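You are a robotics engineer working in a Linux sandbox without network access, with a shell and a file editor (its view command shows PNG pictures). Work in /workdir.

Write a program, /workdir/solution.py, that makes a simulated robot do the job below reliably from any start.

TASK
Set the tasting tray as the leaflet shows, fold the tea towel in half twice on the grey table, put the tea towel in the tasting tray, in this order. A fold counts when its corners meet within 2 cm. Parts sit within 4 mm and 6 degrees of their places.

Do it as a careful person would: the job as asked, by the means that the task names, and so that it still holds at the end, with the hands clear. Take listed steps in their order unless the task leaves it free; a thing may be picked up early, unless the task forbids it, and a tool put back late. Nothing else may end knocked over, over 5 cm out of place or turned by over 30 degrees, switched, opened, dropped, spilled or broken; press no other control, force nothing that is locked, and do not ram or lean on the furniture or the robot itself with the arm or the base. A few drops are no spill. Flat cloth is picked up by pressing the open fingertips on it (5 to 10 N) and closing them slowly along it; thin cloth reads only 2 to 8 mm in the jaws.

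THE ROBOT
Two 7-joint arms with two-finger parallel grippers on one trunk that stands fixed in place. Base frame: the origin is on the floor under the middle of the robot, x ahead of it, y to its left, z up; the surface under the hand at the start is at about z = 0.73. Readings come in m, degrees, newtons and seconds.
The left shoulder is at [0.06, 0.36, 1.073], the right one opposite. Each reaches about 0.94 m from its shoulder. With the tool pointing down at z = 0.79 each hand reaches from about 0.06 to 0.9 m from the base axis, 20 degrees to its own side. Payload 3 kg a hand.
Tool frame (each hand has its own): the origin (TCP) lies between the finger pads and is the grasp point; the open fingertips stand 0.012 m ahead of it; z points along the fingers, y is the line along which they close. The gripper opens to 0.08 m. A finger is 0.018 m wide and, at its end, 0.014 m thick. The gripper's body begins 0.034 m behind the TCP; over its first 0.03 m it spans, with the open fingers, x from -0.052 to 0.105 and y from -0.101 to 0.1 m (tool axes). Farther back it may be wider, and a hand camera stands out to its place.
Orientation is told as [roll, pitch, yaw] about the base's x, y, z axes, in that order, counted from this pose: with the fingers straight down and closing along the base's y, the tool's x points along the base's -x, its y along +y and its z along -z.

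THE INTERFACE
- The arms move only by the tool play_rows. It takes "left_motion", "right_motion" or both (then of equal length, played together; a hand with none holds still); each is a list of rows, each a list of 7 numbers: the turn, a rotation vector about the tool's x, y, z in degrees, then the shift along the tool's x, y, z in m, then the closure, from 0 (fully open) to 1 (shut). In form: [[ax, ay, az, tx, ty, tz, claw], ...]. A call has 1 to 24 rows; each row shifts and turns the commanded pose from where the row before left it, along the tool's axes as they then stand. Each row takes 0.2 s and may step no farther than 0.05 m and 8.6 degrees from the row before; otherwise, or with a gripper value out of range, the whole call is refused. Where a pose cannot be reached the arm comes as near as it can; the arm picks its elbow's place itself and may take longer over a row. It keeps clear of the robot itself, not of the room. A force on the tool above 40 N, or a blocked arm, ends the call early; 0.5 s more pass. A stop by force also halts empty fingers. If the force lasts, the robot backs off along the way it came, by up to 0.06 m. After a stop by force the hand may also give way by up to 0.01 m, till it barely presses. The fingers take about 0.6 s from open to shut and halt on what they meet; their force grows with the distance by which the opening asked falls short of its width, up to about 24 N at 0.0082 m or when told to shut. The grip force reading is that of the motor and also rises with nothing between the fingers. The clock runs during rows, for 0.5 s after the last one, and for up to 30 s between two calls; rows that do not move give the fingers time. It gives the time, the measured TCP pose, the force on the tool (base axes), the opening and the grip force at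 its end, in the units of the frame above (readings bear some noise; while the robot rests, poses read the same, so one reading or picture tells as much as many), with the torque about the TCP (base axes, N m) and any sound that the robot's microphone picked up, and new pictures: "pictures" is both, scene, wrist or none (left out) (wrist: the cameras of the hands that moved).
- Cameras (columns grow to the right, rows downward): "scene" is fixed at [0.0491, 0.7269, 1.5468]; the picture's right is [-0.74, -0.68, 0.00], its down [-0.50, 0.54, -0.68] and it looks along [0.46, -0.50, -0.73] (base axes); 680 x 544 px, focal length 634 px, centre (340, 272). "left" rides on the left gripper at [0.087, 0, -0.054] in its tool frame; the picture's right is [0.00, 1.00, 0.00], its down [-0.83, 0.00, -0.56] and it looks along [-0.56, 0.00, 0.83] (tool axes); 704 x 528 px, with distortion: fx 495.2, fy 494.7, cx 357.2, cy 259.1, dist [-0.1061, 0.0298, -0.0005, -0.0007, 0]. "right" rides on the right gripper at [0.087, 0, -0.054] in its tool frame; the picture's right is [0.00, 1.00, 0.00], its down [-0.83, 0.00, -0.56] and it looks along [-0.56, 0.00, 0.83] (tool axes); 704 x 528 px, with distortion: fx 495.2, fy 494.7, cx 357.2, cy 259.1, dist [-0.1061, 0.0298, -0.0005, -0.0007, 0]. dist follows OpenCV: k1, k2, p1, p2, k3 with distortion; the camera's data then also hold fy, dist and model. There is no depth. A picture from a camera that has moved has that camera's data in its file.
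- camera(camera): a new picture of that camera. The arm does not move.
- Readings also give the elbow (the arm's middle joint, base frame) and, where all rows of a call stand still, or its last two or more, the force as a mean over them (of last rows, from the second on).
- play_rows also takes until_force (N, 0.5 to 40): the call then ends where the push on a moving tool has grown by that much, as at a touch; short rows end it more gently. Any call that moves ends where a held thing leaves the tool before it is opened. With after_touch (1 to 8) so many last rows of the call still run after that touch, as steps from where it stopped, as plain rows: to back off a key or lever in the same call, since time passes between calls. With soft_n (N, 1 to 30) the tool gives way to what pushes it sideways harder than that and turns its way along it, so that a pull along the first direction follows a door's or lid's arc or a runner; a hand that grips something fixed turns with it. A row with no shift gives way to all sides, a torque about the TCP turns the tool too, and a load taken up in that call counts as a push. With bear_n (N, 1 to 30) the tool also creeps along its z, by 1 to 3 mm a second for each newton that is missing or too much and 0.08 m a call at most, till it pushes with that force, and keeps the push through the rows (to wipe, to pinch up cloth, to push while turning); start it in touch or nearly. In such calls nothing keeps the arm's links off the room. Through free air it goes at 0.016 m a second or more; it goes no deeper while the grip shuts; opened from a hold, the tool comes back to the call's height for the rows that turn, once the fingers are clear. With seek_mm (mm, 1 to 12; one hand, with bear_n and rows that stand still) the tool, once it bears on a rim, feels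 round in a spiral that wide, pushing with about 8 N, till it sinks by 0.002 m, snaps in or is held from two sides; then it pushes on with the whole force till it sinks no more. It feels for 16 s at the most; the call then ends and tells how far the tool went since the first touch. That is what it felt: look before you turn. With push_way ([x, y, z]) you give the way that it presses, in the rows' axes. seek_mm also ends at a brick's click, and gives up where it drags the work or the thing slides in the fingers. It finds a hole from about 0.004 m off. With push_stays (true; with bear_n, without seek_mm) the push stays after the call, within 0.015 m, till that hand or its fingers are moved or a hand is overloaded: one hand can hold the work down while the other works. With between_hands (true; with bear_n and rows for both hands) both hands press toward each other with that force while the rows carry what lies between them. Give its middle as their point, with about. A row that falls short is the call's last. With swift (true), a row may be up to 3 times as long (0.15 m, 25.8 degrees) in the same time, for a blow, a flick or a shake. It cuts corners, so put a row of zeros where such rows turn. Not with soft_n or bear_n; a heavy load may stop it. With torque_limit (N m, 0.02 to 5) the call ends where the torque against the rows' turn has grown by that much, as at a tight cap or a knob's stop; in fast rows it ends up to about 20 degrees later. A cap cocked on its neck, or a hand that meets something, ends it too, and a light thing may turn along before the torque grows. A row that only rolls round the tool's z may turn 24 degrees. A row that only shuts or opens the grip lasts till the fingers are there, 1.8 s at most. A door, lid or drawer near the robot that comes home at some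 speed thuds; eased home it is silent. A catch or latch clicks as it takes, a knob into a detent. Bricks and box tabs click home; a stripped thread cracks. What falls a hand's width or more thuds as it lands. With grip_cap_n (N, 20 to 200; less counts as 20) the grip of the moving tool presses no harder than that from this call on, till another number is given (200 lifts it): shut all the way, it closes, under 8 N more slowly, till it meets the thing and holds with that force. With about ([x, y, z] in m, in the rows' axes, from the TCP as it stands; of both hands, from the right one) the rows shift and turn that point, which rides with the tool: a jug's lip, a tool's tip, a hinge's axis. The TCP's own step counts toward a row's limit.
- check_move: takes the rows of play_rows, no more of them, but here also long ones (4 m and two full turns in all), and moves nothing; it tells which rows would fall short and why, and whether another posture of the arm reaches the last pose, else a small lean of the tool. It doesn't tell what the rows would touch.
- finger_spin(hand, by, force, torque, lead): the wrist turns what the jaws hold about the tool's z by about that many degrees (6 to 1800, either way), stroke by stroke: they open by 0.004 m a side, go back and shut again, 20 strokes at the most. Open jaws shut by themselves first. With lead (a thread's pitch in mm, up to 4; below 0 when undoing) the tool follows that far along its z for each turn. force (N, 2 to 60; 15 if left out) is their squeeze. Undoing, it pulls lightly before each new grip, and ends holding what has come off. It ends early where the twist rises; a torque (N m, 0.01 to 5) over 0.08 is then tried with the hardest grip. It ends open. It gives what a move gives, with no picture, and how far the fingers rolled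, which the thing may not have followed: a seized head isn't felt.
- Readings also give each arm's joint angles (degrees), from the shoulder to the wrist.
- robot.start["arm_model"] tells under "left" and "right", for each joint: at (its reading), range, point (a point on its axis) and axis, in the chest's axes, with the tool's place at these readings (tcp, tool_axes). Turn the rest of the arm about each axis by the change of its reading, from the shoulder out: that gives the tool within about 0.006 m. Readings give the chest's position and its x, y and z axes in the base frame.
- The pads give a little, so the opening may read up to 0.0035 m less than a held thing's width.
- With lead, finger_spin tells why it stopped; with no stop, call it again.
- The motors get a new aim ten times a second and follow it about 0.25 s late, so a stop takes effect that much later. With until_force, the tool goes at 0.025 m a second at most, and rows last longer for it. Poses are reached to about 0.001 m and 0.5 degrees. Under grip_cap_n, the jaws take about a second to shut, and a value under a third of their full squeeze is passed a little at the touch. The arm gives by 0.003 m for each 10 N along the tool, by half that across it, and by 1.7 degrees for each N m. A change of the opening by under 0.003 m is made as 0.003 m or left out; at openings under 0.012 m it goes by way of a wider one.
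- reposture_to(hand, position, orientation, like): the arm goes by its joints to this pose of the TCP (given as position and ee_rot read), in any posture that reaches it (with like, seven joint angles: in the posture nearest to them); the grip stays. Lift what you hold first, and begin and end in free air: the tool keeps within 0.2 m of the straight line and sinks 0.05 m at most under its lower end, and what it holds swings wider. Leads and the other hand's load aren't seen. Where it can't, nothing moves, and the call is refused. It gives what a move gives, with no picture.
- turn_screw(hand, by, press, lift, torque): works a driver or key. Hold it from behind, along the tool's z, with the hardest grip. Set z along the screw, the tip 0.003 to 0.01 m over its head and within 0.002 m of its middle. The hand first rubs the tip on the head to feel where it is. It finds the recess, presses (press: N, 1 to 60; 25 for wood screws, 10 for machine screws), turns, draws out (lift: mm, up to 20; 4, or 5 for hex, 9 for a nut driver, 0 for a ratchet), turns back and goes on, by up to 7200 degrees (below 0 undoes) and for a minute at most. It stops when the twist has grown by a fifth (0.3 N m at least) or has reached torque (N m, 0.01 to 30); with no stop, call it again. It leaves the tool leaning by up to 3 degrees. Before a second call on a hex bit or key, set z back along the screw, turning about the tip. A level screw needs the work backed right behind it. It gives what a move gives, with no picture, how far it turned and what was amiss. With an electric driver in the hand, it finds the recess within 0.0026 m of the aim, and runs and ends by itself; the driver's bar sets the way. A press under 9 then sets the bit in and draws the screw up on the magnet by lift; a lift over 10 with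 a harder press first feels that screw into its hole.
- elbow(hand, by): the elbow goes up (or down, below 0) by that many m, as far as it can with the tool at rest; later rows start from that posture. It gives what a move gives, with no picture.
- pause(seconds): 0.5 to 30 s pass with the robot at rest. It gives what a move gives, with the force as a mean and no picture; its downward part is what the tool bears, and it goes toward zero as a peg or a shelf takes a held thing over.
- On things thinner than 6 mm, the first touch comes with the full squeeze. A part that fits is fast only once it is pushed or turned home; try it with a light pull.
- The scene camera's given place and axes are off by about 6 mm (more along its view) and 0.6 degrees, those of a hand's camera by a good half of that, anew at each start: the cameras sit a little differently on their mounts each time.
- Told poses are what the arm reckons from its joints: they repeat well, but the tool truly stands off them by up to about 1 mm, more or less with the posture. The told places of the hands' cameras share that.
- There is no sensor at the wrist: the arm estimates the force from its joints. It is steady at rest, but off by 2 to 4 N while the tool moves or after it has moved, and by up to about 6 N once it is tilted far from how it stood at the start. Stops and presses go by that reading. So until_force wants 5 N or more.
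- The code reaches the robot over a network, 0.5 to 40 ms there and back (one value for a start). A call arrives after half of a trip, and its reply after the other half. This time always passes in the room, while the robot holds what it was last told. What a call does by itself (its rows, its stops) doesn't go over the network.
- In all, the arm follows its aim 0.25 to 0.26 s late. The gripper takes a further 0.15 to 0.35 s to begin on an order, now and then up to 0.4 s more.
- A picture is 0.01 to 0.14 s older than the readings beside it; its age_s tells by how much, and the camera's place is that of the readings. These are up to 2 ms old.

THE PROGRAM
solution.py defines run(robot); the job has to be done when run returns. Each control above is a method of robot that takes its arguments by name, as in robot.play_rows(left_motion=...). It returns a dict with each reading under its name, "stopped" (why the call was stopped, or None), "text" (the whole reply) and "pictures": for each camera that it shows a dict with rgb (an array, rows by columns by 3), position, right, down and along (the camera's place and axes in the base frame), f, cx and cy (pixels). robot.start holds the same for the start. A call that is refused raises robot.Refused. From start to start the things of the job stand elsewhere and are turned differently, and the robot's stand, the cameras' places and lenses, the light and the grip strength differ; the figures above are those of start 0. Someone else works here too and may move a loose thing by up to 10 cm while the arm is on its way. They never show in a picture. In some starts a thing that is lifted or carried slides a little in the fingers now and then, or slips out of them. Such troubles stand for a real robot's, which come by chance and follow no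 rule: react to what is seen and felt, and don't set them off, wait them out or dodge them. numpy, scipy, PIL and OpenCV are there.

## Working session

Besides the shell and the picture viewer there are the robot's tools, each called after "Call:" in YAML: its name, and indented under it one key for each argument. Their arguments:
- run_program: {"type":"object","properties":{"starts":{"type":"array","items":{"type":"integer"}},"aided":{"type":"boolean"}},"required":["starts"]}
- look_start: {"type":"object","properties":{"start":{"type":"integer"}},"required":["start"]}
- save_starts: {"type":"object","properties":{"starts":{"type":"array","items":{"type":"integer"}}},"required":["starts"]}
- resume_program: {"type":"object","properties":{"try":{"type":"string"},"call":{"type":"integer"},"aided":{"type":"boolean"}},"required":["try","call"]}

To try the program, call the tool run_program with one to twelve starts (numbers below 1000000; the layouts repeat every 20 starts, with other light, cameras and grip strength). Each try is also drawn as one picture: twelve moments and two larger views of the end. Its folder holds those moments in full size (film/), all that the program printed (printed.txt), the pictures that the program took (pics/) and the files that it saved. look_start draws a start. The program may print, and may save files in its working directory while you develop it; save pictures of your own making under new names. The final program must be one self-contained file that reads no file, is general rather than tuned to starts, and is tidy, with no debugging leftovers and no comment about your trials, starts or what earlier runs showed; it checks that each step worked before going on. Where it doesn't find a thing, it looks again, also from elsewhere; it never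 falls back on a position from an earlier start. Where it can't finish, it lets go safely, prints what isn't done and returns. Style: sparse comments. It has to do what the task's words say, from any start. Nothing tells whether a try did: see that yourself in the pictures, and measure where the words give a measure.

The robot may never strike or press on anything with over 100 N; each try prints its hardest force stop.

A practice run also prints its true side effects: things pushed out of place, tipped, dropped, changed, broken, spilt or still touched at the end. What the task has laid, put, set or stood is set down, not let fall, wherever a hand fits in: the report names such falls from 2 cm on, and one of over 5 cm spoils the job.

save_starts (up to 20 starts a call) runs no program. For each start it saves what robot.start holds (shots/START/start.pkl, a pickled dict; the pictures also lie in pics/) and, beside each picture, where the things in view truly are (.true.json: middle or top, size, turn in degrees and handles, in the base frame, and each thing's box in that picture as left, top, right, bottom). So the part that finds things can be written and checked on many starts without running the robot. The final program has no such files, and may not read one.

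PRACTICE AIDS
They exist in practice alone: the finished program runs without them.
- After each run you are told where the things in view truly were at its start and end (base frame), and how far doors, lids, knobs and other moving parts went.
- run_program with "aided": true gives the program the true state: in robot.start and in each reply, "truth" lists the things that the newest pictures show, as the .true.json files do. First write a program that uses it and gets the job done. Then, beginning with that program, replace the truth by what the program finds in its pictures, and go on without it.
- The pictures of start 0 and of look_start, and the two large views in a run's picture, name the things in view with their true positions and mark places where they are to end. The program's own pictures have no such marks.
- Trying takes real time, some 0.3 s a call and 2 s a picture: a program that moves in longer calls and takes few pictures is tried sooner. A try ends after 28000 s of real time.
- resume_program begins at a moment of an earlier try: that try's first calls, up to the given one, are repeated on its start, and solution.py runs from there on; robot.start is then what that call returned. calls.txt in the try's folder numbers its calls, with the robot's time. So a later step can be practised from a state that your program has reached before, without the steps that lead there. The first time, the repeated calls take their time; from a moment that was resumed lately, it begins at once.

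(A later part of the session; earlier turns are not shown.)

```bash
cd /workdir && ls && cat mk && wc -l src/*.py dev/*.py && cat src/00_head.py src/10_view.py
```

```text
__pycache__
dev
mk
pics
runs
shots
solution.py
src
start0
view
#!/bin/bash
# usage: ./mk [extra files]  -> solution.py ; lib.py holds the sources without extras
cd /workdir; cat src/*.py > dev/lib.py; cat src/*.py "$@" > solution.py; python3 -m py_compile solution.py
    66 src/00_head.py
   143 src/10_view.py
   228 src/20_parts.py
   222 src/30_arms.py
   276 src/40_tray.py
    53 dev/core.py
     7 dev/dbg.py
    17 dev/e1.py
    24 dev/e2.py
    26 dev/e3.py
    38 dev/e4.py
    42 dev/e5.py
   935 dev/lib.py
    14 dev/mont.py
    10 dev/r1.py
    17 dev/t1.py
    22 dev/t2.py
    24 dev/t3.py
    35 dev/vis0.py
  2199 total
"""Set the tasting tray, fold the tea towel in half twice and put it in the tray."""
from dataclasses import dataclass

import cv2
import numpy as np
from scipy import ndimage
from scipy.optimize import least_squares
from scipy.spatial.transform import Rotation

TABLE = 0.73
HANDS = ("left", "right")
SHOULDER = {"left": np.array([0.06, 0.36, 1.073]), "right": np.array([0.06, -0.36, 1.073])}
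PARK = {"left": np.array([0.42, 0.45, 1.1]), "right": np.array([0.42, -0.42, 1.1])}
LENS = np.array([0.087, 0.0, -0.054])
LENS_AXIS = np.array([-0.56, 0.0, 0.83])
UP = np.array([0.0, 0.0, 1.0])


class Trouble(Exception):
    """A step did not work; it may be tried again."""


def unit(v):
    v = np.asarray(v, float)
    return v / max(np.linalg.norm(v), 1e-9)


def dist(a, b):
    return float(np.linalg.norm(np.asarray(a)[:2] - np.asarray(b)[:2]))


def at(xy, height=0.0):
    """The point at this height over the table."""
    return np.array([xy[0], xy[1], TABLE + height])


def heading(v):
    return float(np.degrees(np.arctan2(v[1], v[0])))


def way(degrees):
    return np.array([np.cos(np.radians(degrees)), np.sin(np.radians(degrees))])


def wrap(degrees):
    return (degrees + 180) % 360 - 180


def spin(degrees):
    return Rotation.from_euler("z", degrees, degrees=True).as_matrix()


def tool(yaw=0.0, pitch=0.0, roll=0.0):
    return Rotation.from_euler("xyz", [roll, pitch, yaw], degrees=True).as_matrix() @ np.diag([-1.0, 1.0, -1.0])


def ramp(value, low, high):
    return np.clip((value - low) / (high - low), 0, 1)


def block(x, y, z, step=0.008):
    """Points that fill a box."""
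    axes = [np.linspace(a, b, int(np.ceil(abs(b - a) / step)) + 1) for a, b in (x, y, z)]
    return np.stack(np.meshgrid(*axes), -1).reshape(-1, 3)


# ---------------------------------------------------------------- pictures

def sample(image, uv):
    shape = uv.shape[:-1]
    flat = uv.reshape(-1, 2).astype(np.float32)
    grid = np.pad(flat, ((0, -len(flat) % 1024), (0, 0))).reshape(-1, 1024, 2)
    out = cv2.remap(image, grid, None, cv2.INTER_LINEAR, borderMode=cv2.BORDER_REPLICATE)
    return out.reshape(-1, *image.shape[2:])[:len(flat)].reshape(*shape, *image.shape[2:])


class View:
    """A hand camera's picture. `mount` corrects the camera's told place (shift, turn)."""

    def __init__(self, picture, tcp, axes, width, mount):
        self.tcp, self.axes, self.mount = tcp, axes, mount
        self.rgb = picture["rgb"].astype(np.float32)
        self.told_place = np.array(picture["position"], float)
        told = np.array([picture["right"], picture["down"], picture["along"]], float).T
        self.told_axes = Rotation.from_matrix(told).as_matrix()
        self.focal = np.array([picture["f"], picture.get("fy", picture["f"])])
        self.centre = np.array([picture["cx"], picture["cy"]])
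        self.warp = np.array(picture.get("dist", np.zeros(5)), float)
        self.log = np.log(cv2.GaussianBlur(self.rgb, (0, 0), 0.8) + 8)
        self.free = np.zeros(self.rgb.shape[:2], np.float32)
        self.free[2:-2, 2:-2] = 1
        for side in (-1, 1):
            pad = block((-0.012, 0.012), (width / 2 - 0.003, width / 2 + 0.018), (-0.008, 0.015), 1)
            root = block((-0.014, 0.014), (width / 2 + 0.004, width / 2 + 0.03), (-0.02, -0.012), 1)
            corners = self.project(tcp + (np.r_[pad, root] * [1, side, 1]) @ axes.T, True)
            cv2.fillConvexPoly(self.free, cv2.convexHull(corners.astype(np.int32)), 0)

    def pose(self, mount=None):
        mount = self.mount if mount is None else mount
        return (self.told_place + self.told_axes @ mount[:3],
                self.told_axes @ Rotation.from_rotvec(mount[3:]).as_matrix())

    @property
    def place(self):
        return self.pose()[0]

    def project(self, points, far_off=False):
        place, axes = self.pose()
        q = (points - place) @ axes
        depth = np.maximum(q[..., 2], 1e-4)
        x, y = q[..., 0] / depth, q[..., 1] / depth
        r2 = x * x + y * y
        k1, k2, p1, p2, k3 = self.warp
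        gain = 1 + r2 * (k1 + r2 * (k2 + r2 * k3))
        uv = np.stack([x * gain + 2 * p1 * x * y + p2 * (r2 + 2 * x * x),
                       y * gain + p1 * (r2 + 2 * y * y) + 2 * p2 * x * y], -1) * self.focal + self.centre
        return np.clip(uv, -2e3, 3e3) if far_off else np.where(r2[..., None] < 2, uv, -50.0)

    def sees(self, points):
        return sample(self.free, self.project(points)) > 0.99

    def rays(self, uv):
        matrix = np.array([[self.focal[0], 0, self.centre[0]], [0, self.focal[1], self.centre[1]], [0, 0, 1]])
        flat = cv2.undistortPoints(np.asarray(uv, float).reshape(-1, 1, 2), matrix, self.warp).reshape(-1, 2)
        return np.c_[flat, np.ones(len(flat))] @ self.pose()[1].T

    def chart(self, grid, height=0.0):
        """The picture laid on a level plane, and where it is valid."""
        points = grid.points(height)
        uv = self.project(points)
        fineness = grid.cell * self.focal[0] / np.linalg.norm(points.mean((0, 1)) - self.place)
        return sample(cv2.GaussianBlur(self.rgb, (0, 0), max(0.5, 0.4 * fineness)), uv), sample(self.free, uv) > 0.99


class Grid:
    """A level raster; rows run along x and columns along y."""

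    def __init__(self, low, high, cell):
        self.low, self.cell = np.array(low[:2], float), cell
        self.shape = tuple(int(n) + 1 for n in (np.array(high[:2]) - self.low) / cell)

    @classmethod
    def around(cls, middle, reach, cell):
        return cls(np.array(middle[:2]) - reach, np.array(middle[:2]) + reach, cell)

    def points(self, height=0.0):
        xy = self.xy(np.moveaxis(np.indices(self.shape), 0, -1))
        return np.dstack([xy, np.full(self.shape, TABLE + height)])

    def xy(self, index):
        return self.low + np.asarray(index) * self.cell

    def index(self, xy):
        return (np.asarray(xy)[..., :2] - self.low) / self.cell

    def read(self, image, xy):
        return sample(image.astype(np.float32), self.index(xy)[..., ::-1])


def blur(image, sigma):
    return cv2.GaussianBlur(image.astype(np.float32), (0, 0), sigma)


def slopes(image):
    return cv2.Sobel(image, -1, 0, 1, scale=0.125), cv2.Sobel(image, -1, 1, 0, scale=0.125)


def edge_field(log, valid, spread):
    """Edge direction as a doubled angle, of length near 1 on a clear edge."""
    a, b = slopes(log)
    aa, bb, ab = (blur(v.sum(2), spread) for v in (a * a, b * b, a * b))
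    floor = 2.5 * np.median((aa + bb)[valid]) + 3e-4 if valid.any() else 1.0
    gain = cv2.erode(valid.astype(np.float32), np.ones((5, 5))) / (aa + bb + floor)
    return ((aa - bb) * gain).astype(np.float32), (2 * ab * gain).astype(np.float32)


def hues(rgb):
    """Red against green and blue against green, as log ratios."""
    log = np.log(rgb + 4)
    return log[..., 0] - log[..., 1], log[..., 2] - log[..., 1]


def ring_score(field, radii, cell):
    """For each cell, the share of these circles round it that runs along edges."""
    size = int(max(radii) / cell) + 3
    i, j = np.mgrid[-size:size + 1, -size:size + 1]
    r, angle = np.hypot(i, j), 2 * np.arctan2(j, i)
    band = sum(np.exp(-0.5 * ((r - radius / cell) / 0.6) ** 2) for radius in radii)
    band /= band.sum()
    return sum(cv2.filter2D(f, -1, (band * k).astype(np.float32), borderType=cv2.BORDER_CONSTANT)
               for f, k in zip(field, (np.cos(angle), np.sin(angle))))


def ring_mean(image, inner, outer, cell):
    size = int(outer / cell) + 1
    r = np.hypot(*np.mgrid[-size:size + 1, -size:size + 1]) * cell
    band = ((r >= inner) & (r <= outer)).astype(np.float32)
    return cv2.filter2D(image.astype(np.float32), -1, band / band.sum())


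def peaks(score, apart, count):
    score, found = score.copy(), []
    for _ in range(count):
        i, j = np.unravel_index(score.argmax(), score.shape)
        found.append((float(score[i, j]), (i, j)))
        cv2.circle(score, (int(j), int(i)), int(apart), -1, -1)
    return found
```

```bash
cd /workdir && cat src/20_parts.py src/30_arms.py
```

```text
# ---------------------------------------------------------------- the parts and the tray

DECK, FLOOR, WALL = 0.016, 0.006, 0.028
# Pockets, from the cup's to the caddy's: (place along their row, radius).
POCKETS = ((0.066, 0.0272), (-0.008, 0.0165), (-0.072, 0.020))


def is_red(r, b):
    return ramp(r, 0.4, 0.7) * ramp(b, -0.7, -0.45)


def is_teal(r, b):
    return ramp(-r, 0.15, 0.35) * ramp(b, -0.22, -0.1)


def is_brass(r, b):
    return ramp(-b, 0.65, 0.95) * ramp(r, 0.0, 0.12)


def is_green(r, b):
    return ramp(-r, 0.03, 0.15) * ramp(-b, 0.12, 0.25)


def is_grey(r, b):
    return ramp(np.hypot(r, b), 0.3, 0.18)


@dataclass(frozen=True)
class Part:
    """A round part. Heights count from its foot; a circle is (height, radius)."""
    name: str
    colour: object
    height: float
    radius: float
    face: tuple      # circles seen whole from above
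    sides: tuple     # circles of which only the near arc shows
    grip: float      # width where it is gripped
    tips: float      # how low the fingertips may reach
    pocket: int
    under: object    # the part that it rests on, if any
    seat: float      # its foot over the table when in place
    entry: float     # its foot over the table when it meets the rim


CUP = Part("cup", is_grey, 0.066, 0.029, ((0.066, 0.029), (0.066, 0.0255)), ((0.001, 0.0245),),
           0.058, 0.048, 0, None, FLOOR, DECK)
BASKET = Part("basket", is_grey, 0.055, 0.029, ((0.055, 0.029), (0.055, 0.0255)), ((0.041, 0.029), (0.001, 0.0195)),
              0.058, 0.043, 0, CUP, 0.031, 0.072)
CUP_LID = Part("cup lid", is_teal, 0.026, 0.029, ((0.0095, 0.029), (0.026, 0.007)), (),
               0.015, 0.0125, 0, BASKET, 0.080, 0.086)
TIMER = Part("sand timer", is_red, 0.084, 0.016, ((0.084, 0.0151),), ((0.072, 0.0157), (0.0005, 0.0155)),
             0.0315, 0.069, 1, None, FLOOR, DECK)
CADDY = Part("caddy", is_green, 0.046, 0.0195, ((0.046, 0.0193), (0.046, 0.0163)), ((0.0005, 0.019),),
             0.0386, 0.030, 2, None, FLOOR, DECK)
CADDY_LID = Part("caddy lid", is_brass, 0.024, 0.0195, ((0.008, 0.0191), (0.024, 0.006)), (),
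                 0.013, 0.0115, 2, CADDY, 0.046, 0.052)
LEAFLET_ORDER = (CUP, BASKET, CUP_LID, TIMER, CADDY, CADDY_LID)


@dataclass
class Tray:
    row: np.ndarray   # middle of the row of pockets
    yaw: float

    def spot(self, ahead, left):
        return self.row + ahead * way(self.yaw) + left * way(self.yaw + 90)

    def pocket(self, k):
        return self.spot(0, POCKETS[k][0])

    def local(self, points):
        return (np.asarray(points)[..., :2] - self.row) @ np.array([way(self.yaw), way(self.yaw + 90)]).T

    def gap(self, points):
        """Level distance from its outline, below 0 inside."""
        q = np.abs(self.local(points) - [0.137, 0]) - [0.185, 0.105]
        return np.linalg.norm(np.maximum(q, 0), axis=-1) + np.minimum(q.max(-1), 0)


def spot_tray(view, grid):
    rgb, valid = view.chart(grid, DECK)
    field = edge_field(np.log(rgb + 8), valid, 0.8)
    r, b = hues(rgb)
    wood = ramp(r, 0.08, 0.18) * ramp(-b, 0.25, 0.4)
    rings = [np.maximum(ring_score(field, [radius], grid.cell), 0) * ring_mean(wood, radius, radius + 0.008, grid.cell)
             for _, radius in POCKETS]
    best = (0.0, None)
    yaws = np.arange(-180, 180, 0.5)
    along = np.stack([way(y + 90) for y in yaws])
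    for score, index in peaks(rings[0], 0.02 / grid.cell, 4):
        rows = grid.xy(index) - POCKETS[0][0] * along
        others = [grid.read(cv2.dilate(rings[k], np.ones((3, 3))), rows + POCKETS[k][0] * along) for k in (1, 2)]
        total = np.cbrt(score * others[0] * others[1])
        k = total.argmax()
        if total[k] > best[0]:
            best = (float(total[k]), Tray(rows[k], float(yaws[k])))
    return best


def spot_part(view, part, grid, foot=0.0, count=3):
    """Likely places of a standing part, best first: (score, xy, rim brightness against the ground)."""
    height, radius = part.face[0]
    rgb, valid = view.chart(grid, foot + height)
    log = np.log(rgb + 8)
    ring = ring_score(edge_field(log, valid, 0.8), [r for h, r in part.face if h == height], grid.cell)
    tint = part.colour(*hues(blur(rgb, 1))) * valid
    score = np.maximum(ring, 0) * ramp(ring_mean(tint, 0, radius - 0.001, grid.cell), 0.25, 0.7)
    light = log.mean(2)
    rim = ring_mean(light, radius - 0.003, radius - 0.001, grid.cell)
    ground = ring_mean(light, radius + 0.012, radius + 0.02, grid.cell)
    return [(s, grid.xy(k), float(rim[k] - ground[k])) for s, k in peaks(score, radius / grid.cell, count)]


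def outline(circles, towards=None, arc=180, count=64):
    """Points and tangents of circles round the z axis, within `arc` degrees of a heading."""
    angle = np.radians((towards or 0) + np.linspace(-arc, arc, int(count * arc / 180) + 8, endpoint=False))
    radial = np.c_[np.cos(angle), np.sin(angle), 0 * angle]
    points = [radial * r + UP * h for h, r in circles]
    return np.reshape(points, (-1, 3)), np.tile(np.cross(UP, radial), (len(circles), 1))


def posed(points, pose):
    """A pose is the foot's place and a rotation vector."""
    return Rotation.from_rotvec(pose[3:]).apply(points) + pose[:3]


def fit_outline(view, points, tangents, place, start, slack, held=False):
    """Fit an outline to the edges. place(parameters) gives its pose; returns the parameters and the share that fits."""
    start, slack = np.array(start, float), np.array(slack, float)
    values, share = start, 0.0
    for reach in (0.002, 0.0012, 0.0008):
        pose = place(values)
        uv = view.project(posed(points, pose))
        along = view.project(posed(points + 0.0005 * tangents, pose)) - uv
        normal = along[:, ::-1] * [1, -1] / (np.linalg.norm(along, axis=1)[:, None] + 1e-9)
        span = max(reach * view.focal[0] / np.linalg.norm(pose[:3] - view.place), 2.0)
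        steps = np.linspace(-span, span, 25)
        profile = sample(view.log, uv[:, None] + normal[:, None] * steps[:, None])
        slope = np.linalg.norm(np.gradient(profile, steps, axis=1), axis=2)
        k = (slope * np.exp(-0.25 * (steps / span) ** 2)).argmax(1)
        shown = (uv > 2).all(1) & (uv < np.array(view.free.shape[::-1]) - 3).all(1)
        if not held:
            shown &= sample(view.free, uv) > 0.99
        good = shown & (k > 0) & (k < 24) & (slope.max(1) > 0.025)
        if good.sum() < 12:
            return values, 0.0
        edge = (uv + normal * steps[k][:, None])[good]

        def misfit(v):
            off = ((view.project(posed(points[good], place(v))) - edge) * normal[good]).sum(1)
            return np.r_[off / 0.6, (v - start) / slack]

        fit = least_squares(misfit, values, loss="soft_l1", x_scale=slack, max_nfev=15)
        values = fit.x
        share = (np.abs(fit.fun[:good.sum()]) < 2.5).sum() / max(shown.sum(), 0.6 * len(points))
    return values, float(share)


def fit_level(view, circles, foot, sides=(), give=1e-5):
    """Refine the foot of something round and upright; `give` is how far its height may be off."""
    whole, near = outline(circles), outline(sides, heading(view.place - foot), 55)
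    points, tangents = (np.r_[a, b] for a, b in zip(whole, near))
    return fit_outline(view, points, tangents, lambda v: np.r_[v, 0, 0, 0], foot, [0.01, 0.01, give])


def fit_pockets(view, tray):
    """The tray as this picture shows it, and the middles of the pockets that were seen."""
    _, guess = max((spot_tray(view, Grid.around(tray.row, 0.16, 0.001)), (0.45, tray)), key=lambda s: s[0])
    seen = {}
    for k, (_, radius) in enumerate(POCKETS):
        if view.sees(at(guess.pocket(k), DECK)):
            foot, share = fit_level(view, [(DECK, radius)], at(guess.pocket(k)))
            if share > 0.6:
                seen[k] = foot + UP * DECK
    if len(seen) < 2:
        return None, seen
    first, last = min(seen), max(seen)
    yaw = heading(seen[first] - seen[last]) - 90
    return Tray(np.mean([p[:2] - POCKETS[k][0] * way(yaw + 90) for k, p in seen.items()], 0), yaw), seen


def fit_mount(sightings, tray, mount):
    """The camera's offset on its mount that makes the pockets agree between views."""
    bearings = [(view, k, (p - view.place) @ view.pose()[1]) for view, seen in sightings for k, p in seen.items()]

    def misfit(v):
        errors = [v[:3] / 0.004, v[3:6] / 0.007]
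        for view, k, bearing in bearings:
            place, axes = view.pose(v[:6])
            q = (at(Tray(v[6:8], v[8]).pocket(k), DECK) - place) @ axes
            errors.append((q[:2] - bearing[:2] * q[2] / bearing[2]) / (0.0002 + 0.0007 * q[2]))
        return np.concatenate(errors)

    fit = least_squares(misfit, np.r_[mount, tray.row, tray.yaw], loss="soft_l1", x_scale=[1e-3] * 8 + [0.1])
    return fit.x[:6], Tray(fit.x[6:8], fit.x[8]), float(np.median(np.abs(fit.fun[6:])))


def straight_edge(evidence, grid, least):
    """The best line running about along y: (x at y = 0, slope), or None."""
    rows, columns = np.nonzero(evidence > 0.1)
    xy, weight = grid.xy(np.c_[rows, columns]), evidence[rows, columns] * grid.cell
    best = (least, None)
    for slope in np.tan(np.radians(np.arange(-30, 30.1, 0.4))):
        bins = np.round((xy[:, 0] - slope * xy[:, 1] + 1) / grid.cell).astype(int)
        votes = np.convolve(np.bincount(bins, weight, 3), np.ones(3), "same")
        if votes.max() > best[0]:
            best = (votes.max(), (votes.argmax() * grid.cell - 1, slope))
    return best[1]


def spot_borders(view, grid):
    """The table's near edge and the leaflet's foot."""
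    rgb, valid = view.chart(grid)
    log, valid = np.log(rgb + 8), cv2.erode(valid.astype(np.uint8), np.ones((15, 5)))
    step = slopes(log)[0]
    crest = np.linalg.norm(step, axis=2)
    crest = ramp(crest, 0.03, 0.07) * (crest >= ndimage.maximum_filter1d(crest, 5, axis=0)) * valid
    soft = blur(log, 1.2)
    before, after, well_before = (np.roll(soft, n, 0) for n in (4, -4, 7))
    grey_before, grey_after = (is_grey(*hues(np.exp(v) - 8)) for v in (before, after))
    paler = ramp(after.mean(2) - np.maximum(before, well_before).mean(2), 0.08, 0.2)
    plain = np.roll(ramp(blur(np.linalg.norm(slopes(soft), axis=0).mean(2), 6), 0.012, 0.007), -25, 0)
    edge = straight_edge(crest * grey_after * plain * ramp(np.linalg.norm(after - before, axis=2), 0.1, 0.2), grid, 0.12)
    x, y, _ = np.moveaxis(grid.points(), -1, 0)
    behind = x > edge[0] + edge[1] * y + 0.15 if edge else True
    return edge, straight_edge(crest * grey_before * grey_after * paler * behind, grid, 0.14)


# ---------------------------------------------------------------- the arms

def hand_points(width):
    """The hand with its camera, in the tool's axes."""
    tip = block((-0.009, 0.009), (width / 2, width / 2 + 0.014), (-0.005, 0.012))
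    root = block((-0.012, 0.012), (width / 2 + 0.008, width / 2 + 0.026), (-0.034, -0.014))
    return np.r_[tip, root, tip * [1, -1, 1], root * [1, -1, 1],
                 block((-0.026, 0.026), (-0.103, 0.103), (-0.034, -0.034)),
                 block((-0.03, 0.03), (-0.103, 0.103), (-0.11, -0.07), 0.04),
                 block((-0.053, -0.026), (-0.019, 0.019), (-0.08, -0.043), 0.013),
                 block((0.072, 0.112), (-0.016, 0.016), (-0.08, -0.044), 0.014),
                 block((0.03, 0.07), (0, 0), (-0.07, -0.07), 0.02),
                 block((-0.05, 0.05), (-0.05, 0.05), (-0.26, -0.11), 0.05)]


def strain(hand, point, axes):
    """0 where the arm stands easily, over 1 where it cannot stand."""
    reach = point - 0.207 * axes[:, 2] - SHOULDER[hand]
    outward = unit(reach - axes[:, 2] * (reach @ axes[:, 2]))
    span = np.linalg.norm(reach - 0.088 * outward)
    twist = np.degrees(np.arctan2(np.cross(-axes[:, 0], outward) @ axes[:, 2], -axes[:, 0] @ outward))
    inward = twist if hand == "right" else -twist
    return max(0.0, (0.29 - span) / 0.075, (span - 0.64) / 0.07, (-inward - 85) / 28, (inward - 120) / 50)


def between(a, b, t):
    turn = Rotation.from_matrix(a[1].T @ b[1]).as_rotvec()
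    return a[0] + (b[0] - a[0]) * t, a[1] @ Rotation.from_rotvec(turn * t).as_matrix()


class Arms:
    def __init__(self, robot):
        self.robot, self.now = robot, robot.start
        self.opening = {h: 0.08 if self.width(h) > 0.07 else 0.0 for h in HANDS}
        self.mount = {h: np.zeros(6) for h in HANDS}

    def point(self, hand):
        return np.array(self.now[hand + "_position"], float)

    def axes(self, hand):
        roll, pitch, yaw = self.now[hand + "_ee_rot"]
        return tool(yaw, pitch, roll)

    def pose(self, hand):
        return self.point(hand), self.axes(hand)

    def width(self, hand):
        return self.now[hand + "_gripper_width"]

    def force(self, hand):
        return np.array(self.now[hand + "_contact_force"], float)

    def look(self, hand):
        picture = self.robot.camera(camera=hand)["pictures"][hand]
        return View(picture, *self.pose(hand), self.width(hand), self.mount[hand])

    def play(self, rows, **options):
        """Play rows for each hand; returns why they stopped early, if they did."""
        for k in range(0, len(next(iter(rows.values()))), 24):
            motions = {hand + "_motion": some[k:k + 24] for hand, some in rows.items()}
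            self.now = self.robot.play_rows(pictures="none", **motions, **options)
            if self.now["stopped"]:
                return self.now["stopped"]
        return None

    def follow(self, paths, step=0.04, **options):
        """Lead each hand through its (point, axes) poses, in step with the other."""
        last = {hand: self.pose(hand) for hand in paths}
        rows = {hand: [] for hand in paths}
        for goals in zip(*paths.values()):
            legs = {hand: (last[hand], (np.asarray(p, float), axes)) for hand, (p, axes) in zip(paths, goals)}
            count = int(np.ceil(max(max(np.linalg.norm(b[0] - a[0]) / step, 1e-3,
                                        np.degrees(Rotation.from_matrix(a[1].T @ b[1]).magnitude()) / 8)
                                    for a, b in legs.values())))
            for hand, leg in legs.items():
                for k in range(count):
                    (p, axes), (q, turned) = between(*leg, k / count), between(*leg, (k + 1) / count)
                    turn = Rotation.from_matrix(axes.T @ turned).as_rotvec(degrees=True)
                    rows[hand].append([*turn.tolist(), *((q - p) @ axes).tolist(), 1 - self.opening[hand] / 0.08])
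                last[hand] = leg[1]
        return self.play(rows, **options)

    def move(self, hand, point, axes=None, step=0.04, **options):
        return self.follow({hand: [(point, self.axes(hand) if axes is None else axes)]}, step, **options)

    def shift(self, hands, by, step=0.04, **options):
        return self.follow({h: [(self.point(h) + by, self.axes(h))] for h in hands}, step, **options)

    def settle(self, hand, point, axes, step=0.02):
        for _ in range(3):
            stopped = self.move(hand, point, axes, step)
            if stopped or np.linalg.norm(self.point(hand) - point) < 0.0007:
                return stopped
        return None

    def grip(self, hands, opening, rows=1, **options):
        steps = {}
        for hand in hands:
            widths = np.linspace(min(self.width(hand), 0.08), opening, rows + 1)[1:]
            steps[hand] = [[0.0] * 6 + [float(np.clip(1 - w / 0.08, 0, 1))] for w in widths]
            self.opening[hand] = opening
        return self.play(steps, **options)

    def wait(self, seconds):
        self.now = self.robot.pause(seconds=seconds)

    def untangle(self, hand):
        """Near its limits an arm swings the elbow out and keeps it there; bring it back in free air."""
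        joints = self.now[hand + "_joint angles"]
        if abs(joints[2]) > 60 or abs(joints[0]) > 90:
            try:
                self.now = self.robot.reposture_to(hand=hand, position=PARK[hand].tolist(), orientation=[0, 0, 0],
                                                   like=[0, -20, 0, 140, 0, 60, 0])
            except self.robot.Refused:
                pass


class Bench:
    """What is known of the table, and how to move over it."""

    def __init__(self, robot):
        self.arms = Arms(robot)
        self.tray = None
        self.near_edge = None
        self.leaflet = None
        self.loose = {}
        self.seated = []

    def foot_of(self, part):
        return at(self.tray.pocket(part.pocket), part.seat) if part in self.seated else self.loose.get(part)

    def leaflet_x(self, y):
        return self.leaflet[0] + self.leaflet[1] * y

    def room(self, points, without=()):
        """The least gap between these points and the things on the table."""
        height, gaps = points[:, 2] - TABLE, [np.ones(len(points))]
        for part in LEAFLET_ORDER:
            foot = self.foot_of(part)
            if foot is not None and part not in without:
                gaps.append(np.maximum(np.linalg.norm(points[:, :2] - foot[:2], axis=1) - part.radius,
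                                       points[:, 2] - foot[2] - part.height))
        if self.tray and "tray" not in without:
            local = self.tray.local(points)
            gaps.append(np.maximum(self.tray.gap(points), height - np.where(local[:, 0] > 0.04, WALL, DECK)))
        if self.leaflet and self.tray:
            before = (self.leaflet_x(points[:, 1]) + 0.5 * height - points[:, 0]) * 0.89 - 0.004
            gaps.append(np.max([before, height - 0.27, 0.11 - self.tray.local(points)[:, 1]], axis=0))
        return float(np.min(gaps))

    def travel(self, hand, point, axes, load=None, without=(), margin=0.012, step=0.04):
        """Go up, across and down, as low as clears everything."""
        arms = self.arms
        body = hand_points(max(arms.width(hand), arms.opening[hand]))
        body = body if load is None else np.r_[body, load]
        start, goal = arms.pose(hand), (np.asarray(point, float), axes)
        turn = np.degrees(Rotation.from_matrix(start[1].T @ axes).magnitude())
        times = np.linspace(0, 1, int(max(dist(start[0], point) / 0.012, turn / 6)) + 2)
        for level in np.arange(min(start[0][2], goal[0][2]), 1.12, 0.01).tolist() + [1.12]:
            a, b = ((np.r_[p[:2], max(p[2], level)], r) for p, r in (start, goal))
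            if all(self.room(body @ r.T + p, without) > margin for p, r in (between(a, b, t) for t in times)):
                break
        middle = between(a, b, 0.5)
        if abs(wrap(heading(-start[1][:, 0]) - heading(-axes[:, 0])) - heading(-start[1][:, 0]) + heading(-axes[:, 0])) > 1:
            middle = (middle[0], tool())
        path = [a, a] if a[0][2] > start[0][2] + 0.002 else []
        path += [middle, b] + ([b, goal] if b[0][2] > goal[0][2] + 0.002 else [])
        stopped = arms.follow({hand: path}, step)
        if stopped or np.linalg.norm(arms.point(hand) - point) > 0.012:
            raise Trouble(f"the {hand} hand did not arrive ({stopped})")

    def park(self, hand):
        self.travel(hand, PARK[hand], tool())
        self.arms.untangle(hand)

    def viewpoint(self, hand, target, distance, yaw=0.0, pitch=30.0):
        """A pose with the target in the middle of the hand's picture."""
        def cost(pose, change):
            tight = ramp(self.room(hand_points(0.08) @ pose[1].T + pose[0]), 0.03, 0.0)
            return change + 3 * strain(hand, *pose) ** 2 + 9 * tight

        options = []
        for turn in (0, -20, 20):
            for lean in range(-15, 56, 5):
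                axes = tool(yaw + turn, lean)
                pose = (target - axes @ (LENS + distance * LENS_AXIS), axes)
                options.append((cost(pose, abs(lean - pitch) / 30 + abs(turn) / 30), pose))
        return min(options, key=lambda o: o[0])[1]

    def look_at(self, hand, target, distance, yaw=0.0, pitch=30.0):
        self.arms.opening[hand] = 0.08
        self.travel(hand, *self.viewpoint(hand, target, distance, yaw, pitch), margin=0.025, step=0.048)
        return self.arms.look(hand)

    def find_tray(self):
        places = [(0.5, -0.33), (0.42, -0.42), (0.62, -0.3), (0.4, -0.15), (0.6, -0.55), (0.55, 0.0), (0.45, -0.65)]
        for xy in ([self.tray.row] if self.tray else []) + places:
            view = self.look_at("right", at(xy), 0.48)
            score, tray = spot_tray(view, Grid.around(xy, 0.36, 0.001))
            if score > 0.5:
                self.tray = fit_pockets(view, tray)[0] or tray
                return view
        raise Trouble("the tray was not found")

    def note_borders(self, view):
        low = self.tray.spot(0, 0.12) - [0.22, 0]
        edge, leaflet = spot_borders(view, Grid(low, low + [0.7, 0.55], 0.001))
        self.near_edge, self.leaflet = edge or self.near_edge, leaflet or self.leaflet

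    def calibrate(self):
        for _ in range(3):
            views = [self.find_tray()]
            views += [self.look_at("right", at(self.tray.row, DECK), d, yaw, 15) for yaw, d in ((75, 0.24), (0, 0.2), (-75, 0.24))]
            sightings = [(view, fit_pockets(view, self.tray)[1]) for view in views]
            mount, tray, misfit = fit_mount(sightings, self.tray, self.arms.mount["right"])
            note("mount", np.round(mount * 1e3, 1), tray, misfit, [len(s) for _, s in sightings])
            if misfit < 1.5 and sum(len(seen) > 1 for _, seen in sightings) >= 3:
                self.arms.mount["right"], self.tray = mount, tray
                return
        raise Trouble("the views of the tray do not agree")
```

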